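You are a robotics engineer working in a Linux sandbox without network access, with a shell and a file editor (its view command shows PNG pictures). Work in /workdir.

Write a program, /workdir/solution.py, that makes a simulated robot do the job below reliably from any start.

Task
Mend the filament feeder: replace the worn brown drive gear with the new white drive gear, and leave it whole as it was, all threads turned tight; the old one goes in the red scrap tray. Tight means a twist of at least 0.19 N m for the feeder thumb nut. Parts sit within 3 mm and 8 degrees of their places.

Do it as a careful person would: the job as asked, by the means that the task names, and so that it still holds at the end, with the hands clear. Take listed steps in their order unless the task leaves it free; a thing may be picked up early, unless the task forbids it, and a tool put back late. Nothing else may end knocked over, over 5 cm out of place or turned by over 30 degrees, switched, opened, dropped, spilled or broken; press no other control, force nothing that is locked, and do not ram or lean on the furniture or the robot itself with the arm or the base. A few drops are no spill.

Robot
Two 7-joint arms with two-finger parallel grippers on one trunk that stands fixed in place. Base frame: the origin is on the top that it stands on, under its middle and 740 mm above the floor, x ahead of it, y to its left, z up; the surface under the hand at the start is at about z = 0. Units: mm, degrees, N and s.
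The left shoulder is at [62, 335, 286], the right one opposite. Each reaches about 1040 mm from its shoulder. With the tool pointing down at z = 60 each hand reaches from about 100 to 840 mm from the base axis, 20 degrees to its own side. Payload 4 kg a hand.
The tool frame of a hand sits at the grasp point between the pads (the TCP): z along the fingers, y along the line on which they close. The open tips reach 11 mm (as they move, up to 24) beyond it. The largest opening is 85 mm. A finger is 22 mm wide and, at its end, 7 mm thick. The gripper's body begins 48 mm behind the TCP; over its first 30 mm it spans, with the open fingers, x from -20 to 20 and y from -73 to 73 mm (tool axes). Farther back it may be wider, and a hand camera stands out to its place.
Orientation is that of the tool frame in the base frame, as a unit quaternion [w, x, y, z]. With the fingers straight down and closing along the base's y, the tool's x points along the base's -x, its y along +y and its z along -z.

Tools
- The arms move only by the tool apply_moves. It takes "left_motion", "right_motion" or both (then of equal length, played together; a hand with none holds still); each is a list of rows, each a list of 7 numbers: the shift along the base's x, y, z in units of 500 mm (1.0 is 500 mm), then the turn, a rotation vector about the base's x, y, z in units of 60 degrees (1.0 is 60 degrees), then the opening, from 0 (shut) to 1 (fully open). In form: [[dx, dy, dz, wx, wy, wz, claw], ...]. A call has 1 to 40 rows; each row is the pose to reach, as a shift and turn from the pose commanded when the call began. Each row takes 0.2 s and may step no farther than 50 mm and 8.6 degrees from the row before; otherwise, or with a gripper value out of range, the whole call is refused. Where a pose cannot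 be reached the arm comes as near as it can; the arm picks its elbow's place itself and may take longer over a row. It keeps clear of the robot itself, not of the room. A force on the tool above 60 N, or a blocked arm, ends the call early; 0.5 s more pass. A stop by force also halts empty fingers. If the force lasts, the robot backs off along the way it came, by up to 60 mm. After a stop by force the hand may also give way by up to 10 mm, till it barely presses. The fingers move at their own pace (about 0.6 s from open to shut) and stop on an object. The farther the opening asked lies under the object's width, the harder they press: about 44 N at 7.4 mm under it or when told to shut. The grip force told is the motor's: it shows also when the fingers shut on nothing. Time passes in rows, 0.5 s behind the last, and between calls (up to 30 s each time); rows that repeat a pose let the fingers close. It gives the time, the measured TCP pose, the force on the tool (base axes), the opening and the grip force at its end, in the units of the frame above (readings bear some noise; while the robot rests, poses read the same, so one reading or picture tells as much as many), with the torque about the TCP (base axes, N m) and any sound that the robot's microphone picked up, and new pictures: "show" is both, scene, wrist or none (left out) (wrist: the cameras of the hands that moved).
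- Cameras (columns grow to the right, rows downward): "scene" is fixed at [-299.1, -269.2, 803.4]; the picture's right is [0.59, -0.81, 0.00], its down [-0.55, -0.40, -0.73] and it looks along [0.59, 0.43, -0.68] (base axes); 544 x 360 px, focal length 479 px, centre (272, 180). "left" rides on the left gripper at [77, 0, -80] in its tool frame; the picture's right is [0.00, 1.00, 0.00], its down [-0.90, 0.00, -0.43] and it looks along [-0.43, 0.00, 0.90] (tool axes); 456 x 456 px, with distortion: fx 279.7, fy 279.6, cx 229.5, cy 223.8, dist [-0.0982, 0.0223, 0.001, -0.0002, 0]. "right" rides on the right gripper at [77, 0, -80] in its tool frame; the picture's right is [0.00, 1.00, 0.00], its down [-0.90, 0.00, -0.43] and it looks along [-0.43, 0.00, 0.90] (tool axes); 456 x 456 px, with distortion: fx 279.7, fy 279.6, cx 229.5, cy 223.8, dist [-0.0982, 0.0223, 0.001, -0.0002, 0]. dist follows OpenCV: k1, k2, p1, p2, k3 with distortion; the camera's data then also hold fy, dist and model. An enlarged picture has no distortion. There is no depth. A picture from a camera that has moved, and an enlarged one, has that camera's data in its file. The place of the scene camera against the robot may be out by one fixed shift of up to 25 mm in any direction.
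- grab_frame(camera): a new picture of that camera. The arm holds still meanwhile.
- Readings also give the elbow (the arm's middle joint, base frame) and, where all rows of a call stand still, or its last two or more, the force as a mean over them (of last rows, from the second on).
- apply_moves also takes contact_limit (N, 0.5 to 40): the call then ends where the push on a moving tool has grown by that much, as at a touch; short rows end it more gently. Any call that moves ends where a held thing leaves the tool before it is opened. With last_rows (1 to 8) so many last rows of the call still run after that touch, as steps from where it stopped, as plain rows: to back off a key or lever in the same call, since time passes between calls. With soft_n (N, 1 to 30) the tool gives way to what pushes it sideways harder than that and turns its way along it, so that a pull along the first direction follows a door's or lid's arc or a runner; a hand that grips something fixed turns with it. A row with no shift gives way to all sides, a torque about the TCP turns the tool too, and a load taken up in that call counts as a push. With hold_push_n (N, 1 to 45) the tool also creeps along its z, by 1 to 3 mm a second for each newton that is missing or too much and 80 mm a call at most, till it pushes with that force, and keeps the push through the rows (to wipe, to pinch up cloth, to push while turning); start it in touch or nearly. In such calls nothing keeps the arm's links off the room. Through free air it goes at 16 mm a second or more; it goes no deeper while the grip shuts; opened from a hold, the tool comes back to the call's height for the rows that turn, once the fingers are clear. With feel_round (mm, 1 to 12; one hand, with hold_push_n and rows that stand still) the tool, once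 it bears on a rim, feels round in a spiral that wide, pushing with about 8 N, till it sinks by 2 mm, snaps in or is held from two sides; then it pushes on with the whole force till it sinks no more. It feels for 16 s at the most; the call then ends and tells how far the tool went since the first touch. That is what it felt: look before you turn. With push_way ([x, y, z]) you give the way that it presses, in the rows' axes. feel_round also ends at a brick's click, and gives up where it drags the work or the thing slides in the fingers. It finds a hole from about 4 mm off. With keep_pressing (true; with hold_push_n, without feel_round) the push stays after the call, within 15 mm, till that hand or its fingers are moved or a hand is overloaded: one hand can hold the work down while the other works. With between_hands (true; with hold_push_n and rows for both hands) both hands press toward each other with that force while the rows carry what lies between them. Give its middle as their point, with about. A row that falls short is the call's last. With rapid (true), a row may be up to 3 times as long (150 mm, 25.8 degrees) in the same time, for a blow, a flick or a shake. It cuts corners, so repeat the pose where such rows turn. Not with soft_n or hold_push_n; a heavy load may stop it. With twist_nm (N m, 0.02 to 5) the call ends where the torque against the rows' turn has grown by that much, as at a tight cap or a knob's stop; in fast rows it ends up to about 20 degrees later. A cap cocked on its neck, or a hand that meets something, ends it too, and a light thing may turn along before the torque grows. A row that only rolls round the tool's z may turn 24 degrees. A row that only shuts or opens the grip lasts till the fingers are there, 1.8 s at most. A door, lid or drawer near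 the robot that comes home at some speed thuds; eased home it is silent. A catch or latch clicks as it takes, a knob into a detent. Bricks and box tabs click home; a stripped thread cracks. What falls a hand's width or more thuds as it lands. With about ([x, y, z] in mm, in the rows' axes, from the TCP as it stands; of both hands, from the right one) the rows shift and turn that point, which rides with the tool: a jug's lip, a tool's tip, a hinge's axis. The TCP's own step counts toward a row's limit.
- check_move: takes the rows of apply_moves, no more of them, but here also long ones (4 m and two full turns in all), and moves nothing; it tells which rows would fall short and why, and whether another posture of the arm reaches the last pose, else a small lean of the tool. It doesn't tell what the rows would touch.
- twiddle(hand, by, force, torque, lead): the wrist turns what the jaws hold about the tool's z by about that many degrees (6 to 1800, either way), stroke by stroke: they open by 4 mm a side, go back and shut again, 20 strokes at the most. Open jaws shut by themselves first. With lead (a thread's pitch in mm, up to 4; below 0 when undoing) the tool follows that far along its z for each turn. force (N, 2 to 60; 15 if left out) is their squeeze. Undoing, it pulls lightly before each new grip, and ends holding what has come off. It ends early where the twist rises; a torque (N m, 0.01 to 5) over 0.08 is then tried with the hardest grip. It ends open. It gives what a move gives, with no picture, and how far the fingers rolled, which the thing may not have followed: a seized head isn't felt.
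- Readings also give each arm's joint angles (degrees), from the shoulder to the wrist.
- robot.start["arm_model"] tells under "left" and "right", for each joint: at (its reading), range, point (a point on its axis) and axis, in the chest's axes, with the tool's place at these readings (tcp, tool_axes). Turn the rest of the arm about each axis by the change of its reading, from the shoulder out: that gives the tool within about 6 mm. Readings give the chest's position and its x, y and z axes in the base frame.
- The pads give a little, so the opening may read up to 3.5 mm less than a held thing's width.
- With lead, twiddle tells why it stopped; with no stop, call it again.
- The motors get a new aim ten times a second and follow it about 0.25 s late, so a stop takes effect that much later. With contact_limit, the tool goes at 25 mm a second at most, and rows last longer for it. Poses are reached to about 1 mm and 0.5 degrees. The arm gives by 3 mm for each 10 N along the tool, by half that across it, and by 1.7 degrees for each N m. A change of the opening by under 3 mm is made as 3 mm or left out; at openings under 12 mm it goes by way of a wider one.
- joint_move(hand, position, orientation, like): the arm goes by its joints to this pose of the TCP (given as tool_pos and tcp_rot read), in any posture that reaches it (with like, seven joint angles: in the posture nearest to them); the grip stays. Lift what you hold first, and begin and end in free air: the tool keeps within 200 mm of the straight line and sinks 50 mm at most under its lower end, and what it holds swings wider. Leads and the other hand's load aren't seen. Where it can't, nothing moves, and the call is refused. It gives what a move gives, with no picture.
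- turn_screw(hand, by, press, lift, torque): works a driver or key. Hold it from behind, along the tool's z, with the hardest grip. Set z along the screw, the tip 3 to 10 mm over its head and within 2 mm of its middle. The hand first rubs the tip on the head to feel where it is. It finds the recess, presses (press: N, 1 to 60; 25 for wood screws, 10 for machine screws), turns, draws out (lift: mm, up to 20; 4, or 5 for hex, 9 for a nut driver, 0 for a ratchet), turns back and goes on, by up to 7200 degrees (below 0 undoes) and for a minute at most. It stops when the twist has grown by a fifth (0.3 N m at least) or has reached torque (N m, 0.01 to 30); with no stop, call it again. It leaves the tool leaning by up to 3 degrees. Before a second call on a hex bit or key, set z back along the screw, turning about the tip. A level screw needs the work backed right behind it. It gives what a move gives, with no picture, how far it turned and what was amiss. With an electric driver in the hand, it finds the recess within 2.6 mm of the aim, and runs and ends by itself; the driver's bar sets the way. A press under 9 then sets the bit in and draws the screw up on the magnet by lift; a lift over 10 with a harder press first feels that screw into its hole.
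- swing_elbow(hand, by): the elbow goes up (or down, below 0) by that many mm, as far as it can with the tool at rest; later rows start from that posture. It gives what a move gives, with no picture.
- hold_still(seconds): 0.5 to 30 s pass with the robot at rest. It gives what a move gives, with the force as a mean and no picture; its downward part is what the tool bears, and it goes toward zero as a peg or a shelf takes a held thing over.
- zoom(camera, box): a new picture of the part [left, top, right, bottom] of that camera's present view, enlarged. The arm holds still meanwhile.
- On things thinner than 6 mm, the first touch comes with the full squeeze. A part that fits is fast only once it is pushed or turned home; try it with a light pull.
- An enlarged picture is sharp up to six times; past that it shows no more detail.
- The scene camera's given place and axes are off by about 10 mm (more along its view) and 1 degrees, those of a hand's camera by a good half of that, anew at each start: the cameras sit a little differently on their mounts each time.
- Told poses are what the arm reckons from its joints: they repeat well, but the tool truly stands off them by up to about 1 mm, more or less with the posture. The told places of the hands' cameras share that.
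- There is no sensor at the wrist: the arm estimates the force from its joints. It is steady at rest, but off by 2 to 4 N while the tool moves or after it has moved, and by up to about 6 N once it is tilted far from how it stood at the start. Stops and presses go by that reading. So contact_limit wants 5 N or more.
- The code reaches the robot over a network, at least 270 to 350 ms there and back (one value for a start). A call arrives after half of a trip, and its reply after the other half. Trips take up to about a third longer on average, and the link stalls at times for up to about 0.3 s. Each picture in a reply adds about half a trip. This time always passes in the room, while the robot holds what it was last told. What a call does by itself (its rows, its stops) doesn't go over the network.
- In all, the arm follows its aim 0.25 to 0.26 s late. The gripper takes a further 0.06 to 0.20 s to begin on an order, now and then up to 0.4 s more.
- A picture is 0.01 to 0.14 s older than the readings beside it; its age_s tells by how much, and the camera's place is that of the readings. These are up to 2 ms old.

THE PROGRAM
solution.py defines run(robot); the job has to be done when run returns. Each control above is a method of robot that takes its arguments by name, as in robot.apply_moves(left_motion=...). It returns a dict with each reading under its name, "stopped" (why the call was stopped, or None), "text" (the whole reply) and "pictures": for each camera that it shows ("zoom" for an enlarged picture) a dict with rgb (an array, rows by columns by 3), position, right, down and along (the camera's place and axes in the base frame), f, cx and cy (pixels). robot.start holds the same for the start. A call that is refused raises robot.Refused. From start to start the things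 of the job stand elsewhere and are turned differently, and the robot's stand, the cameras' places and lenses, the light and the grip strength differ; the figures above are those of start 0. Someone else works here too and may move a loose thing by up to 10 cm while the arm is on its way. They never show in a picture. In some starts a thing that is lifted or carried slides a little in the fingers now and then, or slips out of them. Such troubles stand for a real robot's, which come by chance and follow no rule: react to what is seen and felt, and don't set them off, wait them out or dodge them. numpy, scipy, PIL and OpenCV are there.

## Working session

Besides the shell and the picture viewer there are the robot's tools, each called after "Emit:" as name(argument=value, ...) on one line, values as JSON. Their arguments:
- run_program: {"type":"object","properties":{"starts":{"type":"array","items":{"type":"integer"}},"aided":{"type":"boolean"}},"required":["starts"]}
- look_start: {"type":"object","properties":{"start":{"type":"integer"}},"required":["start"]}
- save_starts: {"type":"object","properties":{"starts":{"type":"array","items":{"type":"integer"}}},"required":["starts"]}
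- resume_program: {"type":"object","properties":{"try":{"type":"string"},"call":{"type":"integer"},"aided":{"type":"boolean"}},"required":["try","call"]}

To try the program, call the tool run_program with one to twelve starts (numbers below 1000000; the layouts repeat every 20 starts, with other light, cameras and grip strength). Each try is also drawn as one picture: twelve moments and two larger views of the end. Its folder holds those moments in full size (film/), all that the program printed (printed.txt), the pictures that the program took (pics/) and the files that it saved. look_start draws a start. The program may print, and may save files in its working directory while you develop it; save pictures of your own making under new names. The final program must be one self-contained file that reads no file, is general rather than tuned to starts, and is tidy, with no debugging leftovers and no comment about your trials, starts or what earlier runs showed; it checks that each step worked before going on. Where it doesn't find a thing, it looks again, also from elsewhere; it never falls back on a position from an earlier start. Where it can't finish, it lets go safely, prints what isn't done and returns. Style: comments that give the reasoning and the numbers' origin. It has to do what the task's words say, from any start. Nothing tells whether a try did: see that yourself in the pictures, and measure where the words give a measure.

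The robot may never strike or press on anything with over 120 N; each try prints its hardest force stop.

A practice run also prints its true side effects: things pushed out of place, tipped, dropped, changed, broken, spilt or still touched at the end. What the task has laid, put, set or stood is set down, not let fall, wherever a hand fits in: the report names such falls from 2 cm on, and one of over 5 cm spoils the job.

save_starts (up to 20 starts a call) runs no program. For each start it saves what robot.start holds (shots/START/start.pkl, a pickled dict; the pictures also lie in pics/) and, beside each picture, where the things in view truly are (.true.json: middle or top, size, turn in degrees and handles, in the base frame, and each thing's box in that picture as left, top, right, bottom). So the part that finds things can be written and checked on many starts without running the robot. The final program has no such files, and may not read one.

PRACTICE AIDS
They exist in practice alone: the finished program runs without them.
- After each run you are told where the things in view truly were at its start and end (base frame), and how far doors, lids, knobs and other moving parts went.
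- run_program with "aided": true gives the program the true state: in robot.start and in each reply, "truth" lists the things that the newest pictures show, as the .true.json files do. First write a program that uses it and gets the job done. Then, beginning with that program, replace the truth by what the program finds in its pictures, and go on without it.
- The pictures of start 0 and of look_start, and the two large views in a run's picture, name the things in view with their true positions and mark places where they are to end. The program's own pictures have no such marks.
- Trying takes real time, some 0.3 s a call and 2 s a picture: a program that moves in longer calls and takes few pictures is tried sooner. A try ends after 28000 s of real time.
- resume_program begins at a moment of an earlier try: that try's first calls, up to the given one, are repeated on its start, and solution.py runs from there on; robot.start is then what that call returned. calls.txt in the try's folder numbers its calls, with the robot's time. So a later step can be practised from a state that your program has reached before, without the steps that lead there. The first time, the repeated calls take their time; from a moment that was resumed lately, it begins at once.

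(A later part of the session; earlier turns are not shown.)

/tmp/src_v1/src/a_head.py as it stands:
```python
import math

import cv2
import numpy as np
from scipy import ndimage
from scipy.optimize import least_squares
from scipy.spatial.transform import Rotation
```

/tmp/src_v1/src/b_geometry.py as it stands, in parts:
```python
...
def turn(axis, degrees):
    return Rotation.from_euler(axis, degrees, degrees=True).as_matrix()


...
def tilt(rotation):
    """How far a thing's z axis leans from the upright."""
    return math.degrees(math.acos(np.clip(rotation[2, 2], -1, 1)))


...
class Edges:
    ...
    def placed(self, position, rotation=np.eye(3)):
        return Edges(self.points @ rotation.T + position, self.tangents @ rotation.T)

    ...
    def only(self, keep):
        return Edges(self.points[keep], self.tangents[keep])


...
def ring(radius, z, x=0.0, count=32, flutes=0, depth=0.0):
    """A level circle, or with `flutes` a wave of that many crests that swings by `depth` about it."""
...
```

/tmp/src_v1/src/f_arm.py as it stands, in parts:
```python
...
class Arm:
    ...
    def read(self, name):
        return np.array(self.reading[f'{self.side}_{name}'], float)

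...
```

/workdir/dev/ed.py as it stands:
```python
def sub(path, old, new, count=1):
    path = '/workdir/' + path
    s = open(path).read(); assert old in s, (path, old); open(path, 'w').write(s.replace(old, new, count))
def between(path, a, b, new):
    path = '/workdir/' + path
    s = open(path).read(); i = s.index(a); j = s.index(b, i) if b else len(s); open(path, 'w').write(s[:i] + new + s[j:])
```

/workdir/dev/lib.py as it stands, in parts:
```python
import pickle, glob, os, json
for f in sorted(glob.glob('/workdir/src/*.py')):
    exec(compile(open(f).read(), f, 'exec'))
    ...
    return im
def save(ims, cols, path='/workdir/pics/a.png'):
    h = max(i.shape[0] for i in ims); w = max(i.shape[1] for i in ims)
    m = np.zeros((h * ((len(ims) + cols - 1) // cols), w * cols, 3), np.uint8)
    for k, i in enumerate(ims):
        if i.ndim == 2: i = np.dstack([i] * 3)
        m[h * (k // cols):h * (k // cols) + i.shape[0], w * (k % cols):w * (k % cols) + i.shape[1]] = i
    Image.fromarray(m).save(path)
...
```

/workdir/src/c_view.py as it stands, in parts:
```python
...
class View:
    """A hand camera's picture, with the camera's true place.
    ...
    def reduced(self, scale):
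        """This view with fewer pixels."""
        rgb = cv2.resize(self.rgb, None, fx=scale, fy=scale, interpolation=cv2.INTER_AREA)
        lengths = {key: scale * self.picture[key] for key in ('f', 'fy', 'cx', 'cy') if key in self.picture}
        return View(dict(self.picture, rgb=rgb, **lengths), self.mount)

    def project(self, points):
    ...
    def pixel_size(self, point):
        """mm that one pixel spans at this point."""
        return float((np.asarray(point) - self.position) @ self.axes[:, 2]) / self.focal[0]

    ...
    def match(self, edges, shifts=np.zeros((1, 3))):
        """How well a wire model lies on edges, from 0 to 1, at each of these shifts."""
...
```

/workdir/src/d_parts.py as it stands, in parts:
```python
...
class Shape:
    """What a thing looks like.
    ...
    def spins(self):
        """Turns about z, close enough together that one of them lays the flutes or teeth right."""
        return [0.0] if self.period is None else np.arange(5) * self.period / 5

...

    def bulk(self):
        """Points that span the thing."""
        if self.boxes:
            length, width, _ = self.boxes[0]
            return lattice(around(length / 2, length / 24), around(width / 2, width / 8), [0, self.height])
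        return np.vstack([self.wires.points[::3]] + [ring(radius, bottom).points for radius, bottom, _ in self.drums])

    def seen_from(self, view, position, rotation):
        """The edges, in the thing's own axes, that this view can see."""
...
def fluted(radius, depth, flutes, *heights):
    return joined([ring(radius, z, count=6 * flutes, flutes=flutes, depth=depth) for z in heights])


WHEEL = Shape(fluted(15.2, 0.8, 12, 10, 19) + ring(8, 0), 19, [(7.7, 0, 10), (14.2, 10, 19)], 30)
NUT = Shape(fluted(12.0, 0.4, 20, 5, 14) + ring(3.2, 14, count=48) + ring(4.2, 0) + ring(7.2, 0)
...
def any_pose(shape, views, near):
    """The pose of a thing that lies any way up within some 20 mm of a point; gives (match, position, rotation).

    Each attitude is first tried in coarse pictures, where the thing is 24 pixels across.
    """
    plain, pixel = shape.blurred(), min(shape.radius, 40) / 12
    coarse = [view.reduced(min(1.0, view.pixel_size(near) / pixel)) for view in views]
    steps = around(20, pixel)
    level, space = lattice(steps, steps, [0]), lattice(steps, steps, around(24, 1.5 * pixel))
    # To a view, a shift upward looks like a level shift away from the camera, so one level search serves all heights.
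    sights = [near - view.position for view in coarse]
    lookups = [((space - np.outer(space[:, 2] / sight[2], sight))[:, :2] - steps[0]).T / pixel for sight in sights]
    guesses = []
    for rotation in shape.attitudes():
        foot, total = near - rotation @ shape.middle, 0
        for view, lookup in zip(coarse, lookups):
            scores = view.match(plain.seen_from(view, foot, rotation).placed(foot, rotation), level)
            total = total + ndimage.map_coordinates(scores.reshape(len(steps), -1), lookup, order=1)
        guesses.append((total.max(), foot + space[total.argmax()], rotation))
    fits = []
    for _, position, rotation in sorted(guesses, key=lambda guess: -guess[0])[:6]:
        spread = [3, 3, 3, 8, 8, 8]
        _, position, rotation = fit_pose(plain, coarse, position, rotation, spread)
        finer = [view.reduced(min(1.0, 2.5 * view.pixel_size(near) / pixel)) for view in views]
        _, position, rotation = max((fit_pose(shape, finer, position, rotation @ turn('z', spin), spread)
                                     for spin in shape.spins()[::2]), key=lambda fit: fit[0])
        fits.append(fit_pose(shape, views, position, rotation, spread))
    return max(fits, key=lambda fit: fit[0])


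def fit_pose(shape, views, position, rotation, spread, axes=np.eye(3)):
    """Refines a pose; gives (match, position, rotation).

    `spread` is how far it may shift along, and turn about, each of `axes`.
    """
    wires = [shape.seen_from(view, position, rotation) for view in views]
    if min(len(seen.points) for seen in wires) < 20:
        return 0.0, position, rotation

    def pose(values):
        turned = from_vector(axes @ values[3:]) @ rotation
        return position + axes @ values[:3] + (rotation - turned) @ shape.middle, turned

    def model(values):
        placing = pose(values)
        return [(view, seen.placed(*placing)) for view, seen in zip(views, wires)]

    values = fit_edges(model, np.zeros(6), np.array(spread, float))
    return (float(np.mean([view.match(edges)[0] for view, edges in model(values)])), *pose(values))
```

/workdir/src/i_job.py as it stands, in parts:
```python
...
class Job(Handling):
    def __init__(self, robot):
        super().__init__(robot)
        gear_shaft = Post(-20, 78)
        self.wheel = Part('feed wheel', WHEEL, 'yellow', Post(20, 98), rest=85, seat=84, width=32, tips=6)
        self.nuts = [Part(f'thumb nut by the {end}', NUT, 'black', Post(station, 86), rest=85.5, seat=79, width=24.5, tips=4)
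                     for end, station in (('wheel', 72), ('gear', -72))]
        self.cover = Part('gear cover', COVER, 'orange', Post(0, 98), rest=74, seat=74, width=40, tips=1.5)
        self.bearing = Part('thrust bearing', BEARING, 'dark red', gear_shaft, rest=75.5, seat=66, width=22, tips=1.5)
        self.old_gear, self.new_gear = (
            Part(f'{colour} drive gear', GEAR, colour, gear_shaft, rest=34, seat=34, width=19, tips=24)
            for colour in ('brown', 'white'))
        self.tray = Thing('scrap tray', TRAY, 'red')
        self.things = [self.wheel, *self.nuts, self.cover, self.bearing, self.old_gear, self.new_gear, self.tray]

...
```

```bash
cd /workdir; for s in 121 123; do echo == $s; awk '/STEP 1/{f=1} f' runs/024_start$s/log.txt | grep -v -E "check:|measure_hold|= whole|= grip|  locate|lift|any_pose" | sed -E 's/ +/ /g' | cut -c1-200 | head -48; done
```

```text
== 121
 80.8 c062 STEP 1
 80.8 c062 locate white drive gear
 84.6 c064 = travel ([302.44, -33.26, 142.35] 89.80 0.00) J [55.0, 22.0, 6.0, 113.0, -3.0, 45.0, 43.0]
 85.9 c066 = accept True white drive gear m0.60 mid [303.09, 43.95, 16.0] R(h9.9 t0.0) TRUE [([304.0, 44.0, 16.0], -86.0, 0)]
 89.2 c068 = travel ([303.09, 43.95, 48.0] 89.80 0) J [60.0, 37.0, 6.0, 105.0, -5.0, 38.0, 38.0]
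 102.1 c078 = travel ([290.0, -50.0, 90.0] 89.80 0.00) J [54.0, 27.0, 4.0, 120.0, -3.0, 33.0, 43.0]
 109.0 c081 DROPPED white drive gear tumble [291.1, -50.2, 89.5]
 109.0 c081 free_hand
 110.5 c082 STEP 2
 110.5 c082 take_off white drive gear
 115.4 c083 swing_elbow [290.3, -50.3, 119.5] [-27.6, 50.8, -55.4, 145.0, 39.5, -14.7, 39.8]
 118.8 c085 = travel ([290.23, -30.64, 250.35] 89.80 0.00) J [14.0, 20.0, -50.0, 102.0, 16.0, 66.0, 21.0]
 124.0 c088 = travel ([276.45, -4.88, 250.35] -30.20 0.00) J [38.0, 16.0, -23.0, 100.0, 7.0, 65.0, -94.0]
 124.0 c089 search white drive gear .
 124.0 c089 see_lying white drive gear [292.0, -20.0, -0.0]
 129.9 c091 = travel ([291.52, -18.85, 131.38] 89.80 0.00) J [20.0, 33.0, -48.0, 111.0, 32.0, 50.0, 6.0]
 136.5 c095 = travel ([293.24, -20.16, 131.38] -30.20 0.00) J [42.0, 25.0, -15.0, 112.0, 9.0, 44.0, -92.0]
 147.0 c100 = travel ([291.24, -20.99, 131.38] 209.80 0.00) J [7.0, 50.0, -77.0, 112.0, 54.0, 66.0, 104.0]
 148.3 c102 = accept True white drive gear m0.53 mid [291.31, -20.24, 16.0] R(h66.4 t0.0) TRUE [([292.0, -20.0, 16.0], -77.0, 0)]
 148.3 c102 STEP 3
 148.3 c102 take_off feed wheel
 153.7 c103 swing_elbow [291.3, -21.1, 131.6] [35.9, 26.0, -22.9, 112.4, 13.9, 44.1, 143.1]
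 158.1 c105 = travel ([185.11, 219.91, 165.0] 89.80 0.00) J [82.0, 41.0, 9.0, 73.0, -6.0, 66.0, 17.0]
 159.3 c107 = accept True feed wheel m0.64 mid [185.11, 219.91, 93.5] R(h93.6 t0.0) TRUE [([185.0, 220.0, 94.0], -90.0, 0)]
 162.0 c109 = travel ([185.11, 219.91, 114.0] 89.80 0) J [82.0, 43.0, 8.0, 76.0, -6.0, 62.0, 17.0]
 170.1 c114 apply_moves {} [185.6, 220.3, 134.0] w 32.0 F [-1.7, 2.1, -2.1] T [-0.21, -0.23, -0.08] ['heard: pop']
 171.4 c116 set_down .
 177.3 c120 = travel ([300.0, 220.63, 36.56] 89.80 0.00) J [71.0, 54.0, 9.0, 70.0, -8.0, 57.0, 29.0]
 184.1 c125 apply_moves {'contact_limit': 6.5} [300.1, 220.8, 29.9] w 32.0 F [0.7, 0.1, -0.7] T [0.07, 0.18, 0.01] touch
 185.5 c126 STEP 4
 185.5 c126 locate feed wheel
 188.5 c129 = travel ([299.31, 143.46, 129.35] 89.80 0.00) J [68.0, 39.0, 8.0, 84.0, -6.0, 56.0, 32.0]
 189.9 c131 = accept True feed wheel m0.49 mid [300.11, 221.01, 9.5] R(h94.0 t0.0) TRUE [([300.0, 221.0, 10.0], -90.0, 0)]
 192.5 c133 = travel ([300.11, 221.01, 30.0] 89.80 0) J [71.0, 54.0, 8.0, 70.0, -8.0, 57.0, 28.0]
 204.2 c143 = travel ([300.0, 220.0, 90.0] 89.80 0.00) J [70.0, 51.0, 8.0, 69.0, -7.0, 61.0, 28.0]
 211.8 c148 DROPPED feed wheel tumble [300.0, 217.5, 89.3]
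 211.8 c148 free_hand
 215.3 c151 TROUBLE the right hand stays 6 mm and 0 degrees short of its aim
 215.3 c151 drop failed the right hand stays 6 mm and 0 degrees short of its aim
 215.3 c151 free_hand
 219.1 c154 TROUBLE the right hand stays 5 mm and 1 degrees short of its aim
 219.1 c154 free_hand
 222.7 c157 TROUBLE the right hand stays 8 mm and 1 degrees short of its aim
 222.7 c157 free_hand
 226.4 c160 TROUBLE the right hand stays 3 mm and 2 degrees short of its aim
 226.4 c160 free_hand
 230.2 c163 TROUBLE the right hand stays 13 mm and 1 degrees short of its aim
 230.2 c163 free_hand
== 123
 80.7 c062 STEP 1
 80.7 c062 locate white drive gear
 87.4 c066 = travel ([357.6, 27.38, 142.51] 89.99 0.00) J [54.0, 31.0, 6.0, 97.0, -4.0, 52.0, 44.0]
 88.8 c068 = accept True white drive gear m0.60 mid [357.92, 104.65, 16.0] R(h3.1 t0.0) TRUE [([359.0, 104.0, 16.0], 159.0, 0)]
 91.5 c070 = travel ([357.92, 104.65, 48.0] 89.99 0) J [59.0, 44.0, 6.0, 88.0, -6.0, 47.0, 40.0]
 103.3 c080 = travel ([400.0, 190.0, 90.0] 89.99 0.00) J [59.0, 53.0, 6.0, 63.0, -6.0, 64.0, 37.0]
 108.2 c083 DROPPED white drive gear tumble [401.0, 190.5, 89.9]
 108.2 c083 free_hand
 109.6 c084 STEP 2
 109.6 c084 take_off white drive gear
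 112.1 c086 = travel ([400.42, 200.62, 250.51] 89.99 0.00) J [58.0, 48.0, 3.0, 43.0, -2.0, 88.0, 34.0]
 117.2 c089 = travel ([386.35, 226.93, 250.51] -30.01 0.00) J [66.0, 52.0, 22.0, 36.0, -18.0, 93.0, -83.0]
 117.2 c090 search white drive gear .
 117.2 c090 see_lying white drive gear [400.0, 230.0, -0.0]
 122.4 c092 = travel ([399.44, 230.79, 231.54] 89.99 0.00) J [60.0, 54.0, 4.0, 34.0, -3.0, 92.0, 32.0]
 128.8 c096 = travel ([400.96, 230.09, 231.54] -30.01 0.00) J [65.0, 54.0, 24.0, 35.0, -20.0, 92.0, -82.0]
 139.2 c101 = travel ([399.6, 229.12, 231.54] 209.99 0.00) J [54.0, 54.0, -15.0, 35.0, 12.0, 91.0, 147.0]
 140.5 c103 = accept False white drive gear m0.23 mid [399.08, 231.13, 18.72] R(h-10.9 t174.9) TRUE [([400.0, 230.0, 16.0], 160.0, 0)]
 140.5 c103 see_lying white drive gear [596.0, 348.0, -0.0]
 140.5 c106 TROUBLE the hand has no room there or does not reach
 140.5 c109 TROUBLE the hand has no room there or does not reach
 140.5 c111 TROUBLE the hand has no room there or does not reach
 140.5 c111 see_lying white drive gear [554.0, 296.0, -0.0]
 140.5 c114 TROUBLE the hand has no room there or does not reach
 140.5 c117 TROUBLE the hand has no room there or does not reach
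 140.5 c119 TROUBLE the hand has no room there or does not reach
 140.5 c119 see_lying white drive gear [650.0, 188.0, -0.0]
 140.5 c122 TROUBLE the hand has no room there or does not reach
 140.5 c125 TROUBLE the hand has no room there or does not reach
 140.5 c127 TROUBLE the hand has no room there or does not reach
 140.5 c127 survey False
 154.8 c130 TROUBLE the right hand stays 17 mm and 0 degrees short of its aim
 154.8 c130 free_hand
 157.8 c133 TROUBLE the right hand stays 27 mm and 0 degrees short of its aim
 157.8 c133 free_hand
 160.9 c136 TROUBLE the right hand stays 29 mm and 0 degrees short of its aim
 160.9 c136 free_hand
 164.0 c139 TROUBLE the right hand stays 30 mm and 0 degrees short of its aim
 164.0 c139 free_hand
 167.1 c142 TROUBLE the right hand stays 29 mm and 0 degrees short of its aim
 167.1 c142 free_hand
 170.1 c145 TROUBLE the right hand stays 29 mm and 0 degrees short of its aim
 170.1 c145 free_hand
 173.2 c148 TROUBLE the right hand stays 30 mm and 0 degrees short of its aim
 173.2 c148 free_hand
 176.2 c151 TROUBLE the right hand stays 30 mm and 0 degrees short of its aim
 176.2 c151 free_hand
 179.3 c154 TROUBLE the right hand stays 30 mm and 0 degrees short of its aim
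```

```bash
cd /workdir; for s in 120 126 127 129; do echo == $s; awk '/STEP 1/{f=1} f' runs/024_start$s/log.txt | grep -E "DROPPED|TROUBLE|= accept True|STEP" | grep -v "no room" | sed -E 's/ +/ /g; s/thumb nut by the/nut/' | cut -c1-175 | uniq -f2 | head -60; done
```

```text
== 120
 81.4 c064 STEP 1
 86.8 c068 = accept True white drive gear m0.58 mid [273.55, 75.17, 16.0] R(h2.8 t0.0) TRUE [([273.0, 76.0, 16.0], 160.0, 0)]
 112.5 c085 DROPPED white drive gear tumble [271.3, -19.1, 89.7]
 114.0 c086 STEP 2
 207.4 c135 = accept True white drive gear m0.38 mid [271.23, -4.15, 19.17] R(h-91.6 t32.0) TRUE [([271.0, -3.0, 18.0], 163.0, 32)]
 256.4 c162 = accept True white drive gear m0.58 mid [270.14, -21.38, 16.0] R(h88.6 t0.0) TRUE [([269.0, -21.0, 16.0], -19.0, 0)]
 283.8 c182 STEP 3
 289.1 c187 = accept True feed wheel m0.66 mid [185.55, 218.85, 93.5] R(h93.6 t0.0) TRUE [([185.0, 220.0, 94.0], -90.0, 0)]
 316.7 c207 STEP 4
 322.2 c213 = accept True feed wheel m0.50 mid [300.11, 221.06, 9.5] R(h92.8 t0.0) TRUE [([299.0, 222.0, 10.0], -91.0, 0)]
 342.3 c228 DROPPED feed wheel tumble [300.1, 219.2, 90.5]
 343.8 c229 STEP 5
 380.6 c252 = accept True feed wheel m0.51 mid [303.05, 188.45, 9.5] R(h-172.6 t0.0)
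 380.6 c252 STEP 6
 392.2 c257 = accept True nut wheel m0.62 mid [185.76, 270.85, 86.0] R(h92.0 t0.0)
 480.7 c267 = accept True nut wheel m0.58 mid [186.04, 271.2, 87.63] R(h94.8 t0.0)
 556.5 c274 = accept True nut wheel m0.64 mid [186.04, 271.2, 90.2] R(h93.6 t0.0)
 640.5 c288 STEP 7
 645.3 c293 = accept True nut wheel m0.44 mid [300.37, 268.86, 7.0] R(h94.7 t0.0)
 667.7 c308 DROPPED nut wheel tumble [300.4, 270.6, 89.7]
 669.3 c309 STEP 8
 1052.4 c538 TROUBLE the nut wheel was not found
 1264.9 c666 = accept True nut wheel m0.37 mid [308.09, 265.08, 7.0] R(h-2.0 t0.0)
 1264.9 c666 STEP 9
 1278.6 c671 = accept True nut gear m0.65 mid [185.17, 126.85, 86.0] R(h92.0 t0.0)
 1365.4 c681 = accept True nut gear m0.66 mid [185.54, 126.93, 88.71] R(h102.2 t0.0)
 1438.7 c687 = accept True nut gear m0.67 mid [185.54, 126.93, 90.54] R(h102.3 t0.0)
 1512.4 c703 STEP 10
 1517.9 c708 = accept True gear cover m0.69 mid [185.47, 198.85, 80.0] R(h89.8 t0.0)
 1546.3 c727 STEP 11
 1552.0 c732 = accept True thrust bearing m0.66 mid [185.39, 178.85, 69.5] R(h89.8 t0.0)
 1583.2 c755 = accept True thrust bearing m0.67 mid [185.39, 178.85, 81.46] R(h89.9 t0.0)
 1610.6 c774 STEP 12
 1615.3 c779 = accept True nut gear m0.41 mid [350.62, -50.18, 7.0] R(h90.8 t0.0)
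 1636.5 c793 DROPPED nut gear edge [207.1, 163.5, 136.9]
 1638.0 c794 STEP 13
 1951.2 c998 TROUBLE the nut gear was not found
== 126
 83.3 c064 STEP 1
 88.3 c068 = accept True white drive gear m0.58 mid [151.92, 1.06, 16.0] R(h-0.6 t0.0) TRUE [([151.0, 2.0, 16.0], -85.0, 0)]
 116.6 c086 DROPPED white drive gear tumble [111.5, 90.2, 91.9]
 118.1 c087 STEP 2
 403.5 c291 TROUBLE the white drive gear was not found
== 127
 74.8 c060 STEP 1
 79.1 c064 = accept True white drive gear m0.61 mid [346.97, -193.94, 16.0] R(h9.6 t0.0) TRUE [([347.0, -195.0, 16.0], 22.0, 0)]
 100.0 c079 DROPPED white drive gear tumble [319.9, -100.4, 88.8]
 101.4 c080 STEP 2
 177.9 c126 = accept True white drive gear m0.49 mid [320.71, -142.64, 18.57] R(h-115.5 t32.1) TRUE [([321.0, -144.0, 18.0], 17.0, 32)]
 207.4 c140 TROUBLE stopped in row 20 (right hand): the held thing left the tool; the commanded pose is now the measured one
 238.4 c161 = accept True white drive gear m0.51 mid [396.65, -171.69, 16.0] R(h72.9 t0.0) TRUE [([397.0, -172.0, 16.0], 157.0, 0)]
 238.4 c161 STEP 3
 249.9 c166 = accept True feed wheel m0.64 mid [234.85, 70.82, 93.5] R(h93.8 t0.0) TRUE [([235.0, 70.0, 94.0], -90.0, 0)]
 275.6 c185 STEP 4
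 280.2 c190 = accept True feed wheel m0.49 mid [120.32, 81.49, 9.5] R(h93.6 t0.0) TRUE [([120.0, 80.0, 10.0], -90.0, 0)]
 304.1 c208 DROPPED feed wheel tumble [120.3, 80.6, 90.4]
 305.5 c209 STEP 5
 339.3 c230 = accept True feed wheel m0.55 mid [113.24, 5.17, 9.5] R(h15.3 t0.0) TRUE [([113.0, 4.0, 10.0], 79.0, 180)]
 339.3 c230 STEP 6
 349.9 c235 = accept True nut wheel m0.58 mid [234.93, 122.82, 86.0] R(h92.1 t0.0) TRUE [([235.0, 122.0, 86.0], -90.0, 0), ([235.0, -22.0, 86.0], -90.0, 0)]
 427.6 c245 = accept True nut wheel m0.66 mid [235.0, 122.22, 88.71] R(h102.7 t0.0) TRUE [([235.0, 122.0, 88.0], -79.0, 0), ([235.0, -22.0, 86.0], -90.0, 0)]
 502.8 c252 = accept True nut wheel m0.66 mid [235.0, 122.22, 90.7] R(h102.9 t0.0) TRUE [([235.0, 122.0, 90.0], -79.0, 0), ([235.0, -22.0, 86.0], -90.0, 0)]
 591.0 c268 STEP 7
 595.0 c273 = accept True nut wheel m0.42 mid [230.04, 211.17, 7.0] R(h92.9 t0.0) TRUE [([230.0, 210.0, 7.0], 91.0, 0), ([235.0, -22.0, 86.0], -90.0, 0)]
 616.3 c289 DROPPED nut wheel tumble [229.6, 210.4, 90.3]
 617.6 c290 STEP 8
 908.3 c492 TROUBLE the nut wheel was not found
 1309.7 c775 TROUBLE the right hand stays 2 mm and 1 degrees short of its aim
 1312.8 c778 TROUBLE the right hand stays 22 mm and 1 degrees short of its aim
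 1316.0 c781 TROUBLE the right hand stays 26 mm and 0 degrees short of its aim
 1319.0 c784 TROUBLE the right hand stays 29 mm and 0 degrees short of its aim
 1322.0 c787 TROUBLE the right hand stays 30 mm and 0 degrees short of its aim
== 129
 82.0 c061 STEP 1
 89.3 c066 = accept True white drive gear m0.61 mid [369.99, 38.83, 16.0] R(h-0.7 t0.0) TRUE [([369.0, 38.0, 16.0], -13.0, 0)]
 111.0 c081 DROPPED white drive gear tumble [339.8, -49.9, 89.7]
 112.5 c082 STEP 2
 155.2 c109 = accept True white drive gear m0.46 mid [339.32, -2.15, 16.0] R(h8.8 t0.0) TRUE [([339.0, -2.0, 16.0], -15.0, 0)]
 155.2 c109 STEP 3
 164.0 c113 = accept True feed wheel m0.64 mid [235.96, 220.48, 93.5] R(h93.9 t0.0) TRUE [([235.0, 220.0, 94.0], -90.0, 0)]
 193.7 c133 STEP 4
 198.3 c138 = accept True feed wheel m0.50 mid [119.81, 170.05, 9.5] R(h93.6 t0.0) TRUE [([120.0, 170.0, 10.0], -90.0, 0)]
 221.8 c153 DROPPED feed wheel tumble [119.9, 169.8, 89.5]
 225.9 c156 TROUBLE the right hand stays 9 mm and 0 degrees short of its aim
 229.7 c159 TROUBLE the right hand stays 4 mm and 0 degrees short of its aim
 364.0 c315 TROUBLE the feed wheel was not found
 381.4 c318 TROUBLE the right hand stays 30 mm and 0 degrees short of its aim
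```

```bash
cd /workdir; cat > dev/anyset.py <<'E'
import pickle, glob, numpy as np, sys
KEY={'GEAR':'drive gear','WHEEL':'wheel','NUT':'nut','BEARING':'bearing','COVER':'cover','TRAY':'tray'}
pos,neg=[],[]
for f in sorted(glob.glob('/workdir/runs/*/any.pkl')):
    run=f.split('/')[-2]
    A=pickle.load(open(f,'rb'))
    if not A: continue
    P=pickle.load(open(f.replace('any','pics'),'rb'))
    seen=[]
    for n,shape,views,near,truth in A:
        T=[t for m,p,tr in P if n-14<=m<=n and tr for t in tr if KEY[shape] in t['name'] and 'centre' in t]
        T=[t for t in T if np.linalg.norm(np.array(t['centre'])-near)<45]
        key=(shape,*np.round(near/10), T[-1]['tilt'] if T else None)
        if key in seen: continue
        seen.append(key)
        (pos if T else neg).append((run,n,shape,views,near,T[-1] if T else None))
pickle.dump((pos,neg),open('/tmp/anyset.pkl','wb'))
for i,c in enumerate(pos): print(i,c[0],c[1],c[2],len(c[3]),np.round(c[4]),c[5]['centre'],c[5]['tilt'])
print(len(neg),[(c[0][-3:],c[1],c[2][0],np.round(c[4]).astype(int).tolist()) for c in neg][:60])
E
python3 dev/anyset.py; nproc; grep -h any_pose runs/024_start120/log.txt | head -3
```

```text
0 024_start120 135 GEAR 3 [270.  -4.  16.] [271.0, -3.0, 18.0] 32
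1 024_start121 102 GEAR 3 [292. -20.  16.] [292.0, -20.0, 16.0] 0
2 024_start123 103 GEAR 3 [400. 230.  16.] [400.0, 230.0, 16.0] 0
3 024_start126 108 GEAR 3 [110.  96.  16.] [112.0, 99.0, 18.0] 32
4 024_start127 126 GEAR 3 [ 320. -144.   16.] [321.0, -144.0, 18.0] 32
5 024_start127 161 GEAR 3 [ 396. -172.   16.] [397.0, -172.0, 16.0] 0
6 024_start127 230 WHEEL 3 [114.   8.  10.] [113.0, 4.0, 10.0] 180
7 024_start127 309 NUT 3 [232. 288.   7.] [232.0, 288.0, 7.0] 180
8 024_start127 416 NUT 3 [234. -20. 100.] [235.0, -22.0, 86.0] 0
9 024_start129 109 GEAR 3 [340.  -2.  16.] [339.0, -2.0, 16.0] 0
31 [('120', 108, 'G', [474, 126, 16]), ('120', 121, 'G', [392, 64, 106]), ('120', 252, 'W', [304, 190, 10]), ('120', 334, 'N', [308, 266, 7]), ('120', 353, 'N', [130, 82, 7]), ('120', 367, 'N', [182, 128, 100]), ('120', 419, 'N', [310, 264, 7]), ('120', 434, 'N', [186, 126, 100]), ('120', 451, 'N', [192, 92, 7]), ('120', 538, 'N', [294, -44, 7]), ('120', 817, 'N', [306, 260, 21]), ('120', 830, 'N', [262, 22, 7]), ('120', 905, 'N', [304, 260, 21]), ('120', 1080, 'N', [460, 116, 7]), ('120', 1163, 'N', [454, 114, 7]), ('120', 1241, 'N', [166, -132, 7]), ('120', 1956, 'N', [458, 114, 7]), ('120', 2032, 'N', [570, 60, 17]), ('126', 134, 'G', [76, 180, 16]), ('126', 150, 'G', [-4, 248, 16]), ('126', 188, 'G', [570, -54, 16]), ('126', 201, 'G', [528, -68, 126]), ('126', 270, 'G', [496, 112, 16]), ('126', 283, 'G', [592, -112, 16]), ('126', 842, 'G', [520, -64, 106]), ('126', 1123, 'G', [208, -8, 16]), ('127', 100, 'G', [422, -56, 86]), ('127', 113, 'G', [512, 0, 16]), ('127', 333, 'N', [236, -126, 7]), ('127', 352, 'N', [28, 44, 7]), ('127', 572, 'N', [252, -84, 7])]
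2
  154.0 c108         any_pose 2.2s near [474.0, 126.0, 16.0]
  179.7 c121         any_pose 2.5s near [392.0, 64.0, 106.0]
  207.4 c135         any_pose 2.2s near [270.0, -4.0, 16.0]
```

```bash
cd /workdir; cat > dev/anyeval.py <<'E'
import pickle, sys, time, cv2, numpy as np
exec(''.join(open('/workdir/src/'+f).read() for f in ('a_head.py','b_geometry.py','c_view.py','d_parts.py','e_bench.py')))
pos,neg=pickle.load(open('/tmp/anyset.pkl','rb'))
cases={**{str(i):c for i,c in enumerate(pos)},**{'n%d'%i:c for i,c in enumerate(neg)}}
tiles=[]
for k in (sys.argv[1:] or cases):
    run,n,shape,views,near,t=cases[k]; shape=globals()[shape]
    views=[View(p,m) for p,m in views]; t0=time.time()
    m,p,R=any_pose(shape,views,near)
    print(k,run[-3:],n,cases[k][2],'m%.2f'%m,np.round(p+R@shape.middle,1),'t%.0f'%tilt(R),'| true',t and (t['centre'],t['tilt']),'%.1fs'%(time.time()-t0))
    row=[]
    for v in views[:2]:
        im=cv2.resize((255*(v.rgb/255.)**0.7).astype('uint8'),(300,300))
        for q in v.project(shape.seen_from(v,p,R).placed(p,R).points)*300/v.rgb.shape[0]: cv2.circle(im,tuple(int(x) for x in q),0,(0,255,0),-1)
        row.append(im)
    cv2.putText(row[0],k,(4,16),0,0.6,(255,0,0),2); tiles.append(np.hstack(row))
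while len(tiles)%2: tiles.append(0*tiles[0])
cv2.imwrite('/workdir/pics/a.png',np.vstack([np.hstack(tiles[i:i+2]) for i in range(0,min(len(tiles),8),2)])[...,::-1])
E
python3 dev/anyeval.py 0 2 3 6 7 n2 n3 n10
```

```text
0 120 135 GEAR m0.38 [271.2  -4.2  19.2] t32 | true ([271.0, -3.0, 18.0], 32) 2.0s
2 123 103 GEAR m0.23 [399.1 231.1  18.7] t175 | true ([400.0, 230.0, 16.0], 0) 2.0s
3 126 108 GEAR m0.36 [112.9  99.1  17.9] t32 | true ([112.0, 99.0, 18.0], 32) 1.9s
6 127 230 WHEEL m0.55 [ 1.132e+02  5.300e+00 -1.000e-01] t1 | true ([113.0, 4.0, 10.0], 180) 3.3s
7 127 309 NUT m0.27 [231.6 288.7   2.2] t2 | true ([232.0, 288.0, 7.0], 180) 5.4s
n2 120 252 WHEEL m0.51 [ 3.031e+02  1.885e+02 -3.000e-01] t0 | true None 3.3s
n3 120 334 NUT m0.29 [308.  265.8   2.1] t4 | true None 6.3s
n10 120 817 NUT m0.41 [308.2 265.8   2.6] t2 | true None 5.8s
```

View /workdir/pics/a.png

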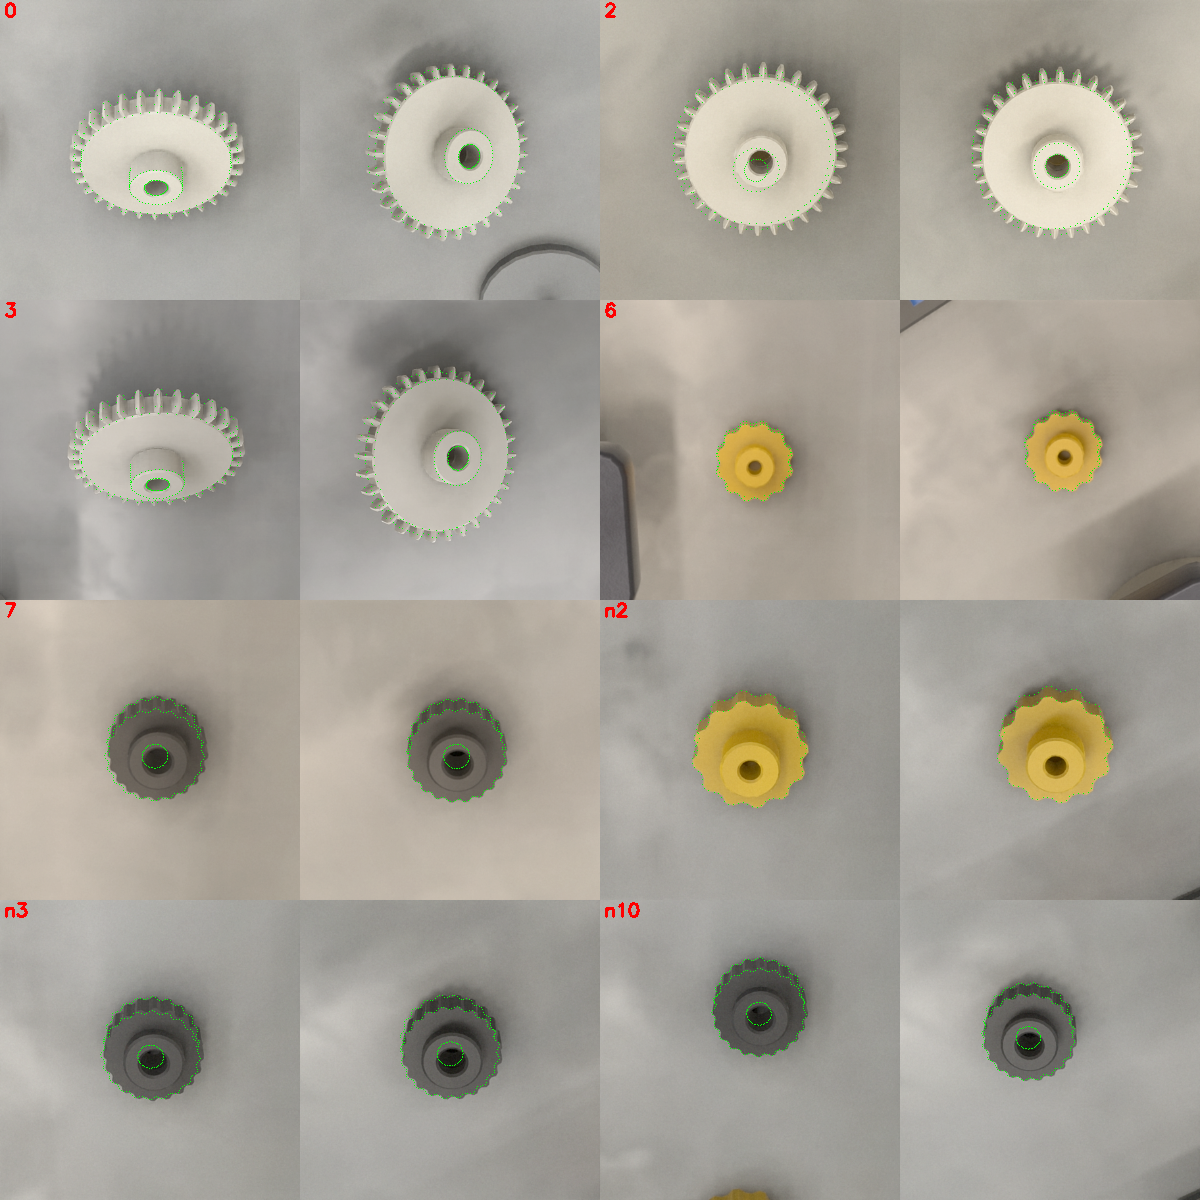

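```bash
cd /workdir; cat > /tmp/p4.py <<'E'
exec(open('/workdir/dev/ed.py').read())
D,G,H,I='src/d_parts.py','src/g_workplace.py','src/h_handling.py','src/i_job.py'
sub(D, "WHEEL = Shape(fluted(15.2, 0.8, 12, 10, 19) + ring(8, 0), 19, [(7.7, 0, 10), (14.2, 10, 19)], 30)",
 "WHEEL = Shape(fluted(15.2, 0.8, 12, 10, 19) + ring(8, 0) + ring(3.1, 0, count=16) + ring(3.1, 19, count=16),\n              19, [(7.7, 0, 10), (14.2, 10, 19)], 30)")
sub(D, """    def bulk(self):
        \"\"\"Points that span""", """    def either_way_up(self, position, rotation):
        \"\"\"A pose, and for a turned thing also the one that has its widest drum in the same place but reversed.\"\"\"
        yield position, rotation
        if self.drums:
            _, bottom, top = max(self.drums)
            yield position + (bottom + top) * rotation[:, 2], rotation @ turn('x', 180)

    def bulk(self):
        \"\"\"Points that span""")
between(D, "    fits = []\n    for _, position", "def fit_pose(", '''    # Three views agree to half a millimetre only, so pictures 2.5 times as fine are as good as any.
    finer = [view.reduced(min(1.0, 2.5 * view.pixel_size(near) / pixel)) for view in views]
    spread, fits = [3, 3, 3, 8, 8, 8], []
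    for _, *guess in sorted(guesses, key=lambda guess: -guess[0])[:4]:
        for position, rotation in shape.either_way_up(*fit_pose(plain, coarse, *guess, spread)[1:]):
            fits += [fit_pose(shape, finer, position, rotation @ turn('z', spin), spread) for spin in shape.spins()[::2]]

    def credit(fit):
        # A hub hardly shows against its own disc, but the dark mouth of the bore tells on which side it is.
        wires = [shape.seen_from(view, *fit[1:]) for view in finer]
        mouths = [seen.only(np.hypot(*seen.points[:, :2].T) < 4.5).placed(*fit[1:]) for seen in wires]
        shown = [view.match(mouth)[0] for view, mouth in zip(finer, mouths) if len(mouth.points)]
        return fit[0] + 0.3 * np.mean(shown or [0])

    # Nothing lies under the table's top.
    fits = [fit for fit in fits if (shape.bulk() @ fit[2].T + fit[1])[:, 2].min() > -3]
    return max(fits, key=credit, default=(0.0, near, np.eye(3)))


''')
E
python3 /tmp/p4.py; python3 dev/anyeval.py
```

```text
0 120 135 GEAR m0.52 [271.   -3.8  18.8] t32 | true ([271.0, -3.0, 18.0], 32) 1.9s
1 121 102 GEAR m0.60 [291.3 -20.4  16. ] t0 | true ([292.0, -20.0, 16.0], 0) 1.9s
2 123 103 GEAR m0.44 [399.3 231.5  15.5] t2 | true ([400.0, 230.0, 16.0], 0) 1.9s
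3 126 108 GEAR m0.47 [113.   98.9  17.7] t32 | true ([112.0, 99.0, 18.0], 32) 1.8s
4 127 126 GEAR m0.54 [ 320.7 -142.5   18.5] t32 | true ([321.0, -144.0, 18.0], 32) 1.8s
5 127 161 GEAR m0.60 [ 396.6 -171.6   16.2] t0 | true ([397.0, -172.0, 16.0], 0) 2.0s
6 127 230 WHEEL m0.63 [113.1   5.4   9.8] t179 | true ([113.0, 4.0, 10.0], 180) 3.8s
7 127 309 NUT m0.48 [231.7 289.    6.9] t180 | true ([232.0, 288.0, 7.0], 180) 7.4s
8 127 416 NUT m0.56 [234.6 -21.4  86. ] t0 | true ([235.0, -22.0, 86.0], 0) 6.8s
9 129 109 GEAR m0.57 [339.2  -2.   15.7] t0 | true ([339.0, -2.0, 16.0], 0) 1.8s
n0 120 108 GEAR m0.12 [491.8 131.6  39.1] t52 | true None 1.9s
n1 120 121 GEAR m0.14 [394.2  84.6 109.8] t124 | true None 1.9s
n2 120 252 WHEEL m0.64 [303.  188.7   9.6] t179 | true None 3.0s
n3 120 334 NUT m0.50 [308.  265.6   7. ] t179 | true None 5.7s
n4 120 353 NUT m0.19 [150.   95.8  15.5] t83 | true None 5.8s
n5 120 367 NUT m0.57 [185.4 126.9  86. ] t1 | true None 5.6s
n6 120 419 NUT m0.50 [307.9 265.7   7. ] t179 | true None 6.9s
n7 120 434 NUT m0.57 [185.3 127.   86.2] t0 | true None 7.1s
n8 120 451 NUT m0.23 [205.1 105.6  33.6] t82 | true None 7.1s
n9 120 538 NUT m0.17 [290.6 -22.7  11.4] t129 | true None 6.1s
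n10 120 817 NUT m0.55 [308.1 265.7   7.5] t179 | true None 6.6s
n11 120 830 NUT m0.33 [261.7  21.7   7.7] t169 | true None 6.3s
n12 120 905 NUT m0.55 [307.8 265.4   7.2] t180 | true None 6.1s
n13 120 1080 NUT m0.10 [441.6 127.   23.2] t120 | true None 6.4s
n14 120 1163 NUT m0.00 [454. 114.  14.] t0 | true None 6.4s
n15 120 1241 NUT m0.00 [ 166. -132.   14.] t0 | true None 6.1s
n16 120 1956 NUT m0.00 [458. 114.  14.] t0 | true None 6.5s
n17 120 2032 NUT m0.25 [558.4  70.7  27.4] t80 | true None 6.4s
n18 126 134 GEAR m0.00 [ 76. 180.  32.] t0 | true None 1.7s
n19 126 150 GEAR m0.09 [ 19.9 270.7  24.6] t127 | true None 1.3s
n20 126 188 GEAR m0.00 [570. -54.  32.] t0 | true None 1.8s
n21 126 201 GEAR m0.17 [517.5 -52.6 113.8] t94 | true None 1.9s
n22 126 270 GEAR m0.24 [518.1  86.9  24.6] t130 | true None 2.0s
n23 126 283 GEAR m0.13 [572.5 -91.1  32.3] t78 | true None 1.9s
n24 126 842 GEAR m0.27 [524.  -41.2 110.6] t100 | true None 1.9s
n25 126 1123 GEAR m0.00 [208.  -8.  32.] t0 | true None 1.9s
n26 127 100 GEAR m0.18 [431.2 -44.2  74.9] t93 | true None 2.0s
n27 127 113 GEAR m0.14 [508.8  18.8  40.4] t38 | true None 1.7s
n28 127 333 NUT m0.00 [ 236. -126.   14.] t0 | true None 6.1s
n29 127 352 NUT m0.37 [10.5 31.5 25.2] t96 | true None 6.4s
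n30 127 572 NUT m0.00 [252. -84.  14.] t0 | true None 6.0s
```

```bash
cd /workdir; python3 - <<'E'
import pickle,cv2,numpy as np
P=pickle.load(open('runs/024_start120/pics.pkl','rb'))
ims=[(n,p,t) for n,p,t in P if 793<n<806]
for n,p,t in ims: print(n,list(p),[(x['centre'],x['tilt']) for x in (t or []) if 'nut' in x['name']])
cv2.imwrite('pics/a.png',np.hstack([cv2.resize(p[list(p)[0]]['rgb'],(640,640)) for n,p,t in ims[:2]])[...,::-1])
E
```

```text
797 ['right'] []
800 ['right'] []
804 ['zoom'] []
```

View /workdir/pics/a.png

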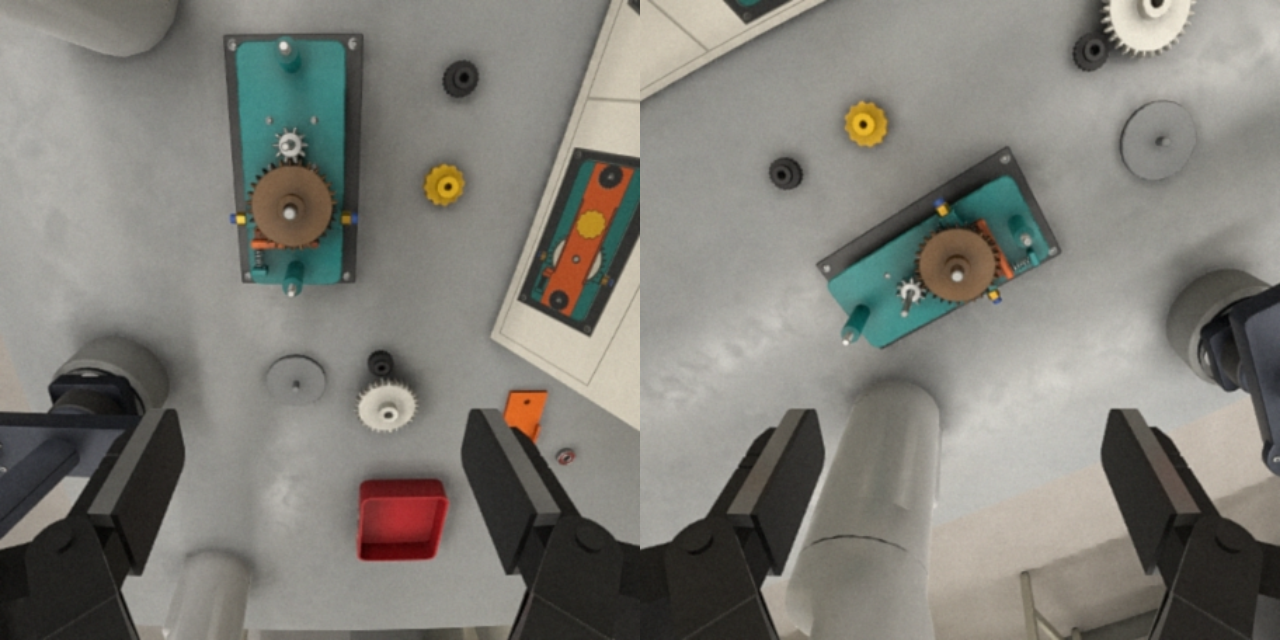

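```bash
cd /workdir; sed -i 's/return (float(np.mean(\[view.match(edges)\[0\] for view, edges in model(values)\])), \*pose(values))/return (float(np.median([view.match(edges)[0] for view, edges in model(values)])), *pose(values))/' src/d_parts.py; sed -i 's/views\[:2\]/views[-2:]/' dev/anyeval.py; python3 dev/anyeval.py n11 n29 2 7 3 n24 n22 n17
```

```text
n11 120 830 NUT m0.34 [262.7  21.3   7.7] t161 | true None 7.0s
n29 127 352 NUT m0.39 [10.8 31.4 24.8] t96 | true None 7.0s
2 123 103 GEAR m0.46 [399.1 231.5  15.3] t2 | true ([400.0, 230.0, 16.0], 0) 1.8s
7 127 309 NUT m0.48 [231.7 289.    7. ] t179 | true ([232.0, 288.0, 7.0], 180) 6.4s
3 126 108 GEAR m0.48 [113.   98.9  17.7] t32 | true ([112.0, 99.0, 18.0], 32) 1.8s
n24 126 842 GEAR m0.26 [524.  -41.2 110.6] t100 | true None 1.8s
n22 126 270 GEAR m0.24 [518.1  86.9  24.6] t130 | true None 1.8s
n17 120 2032 NUT m0.22 [558.4  70.7  27.4] t80 | true None 6.2s
```

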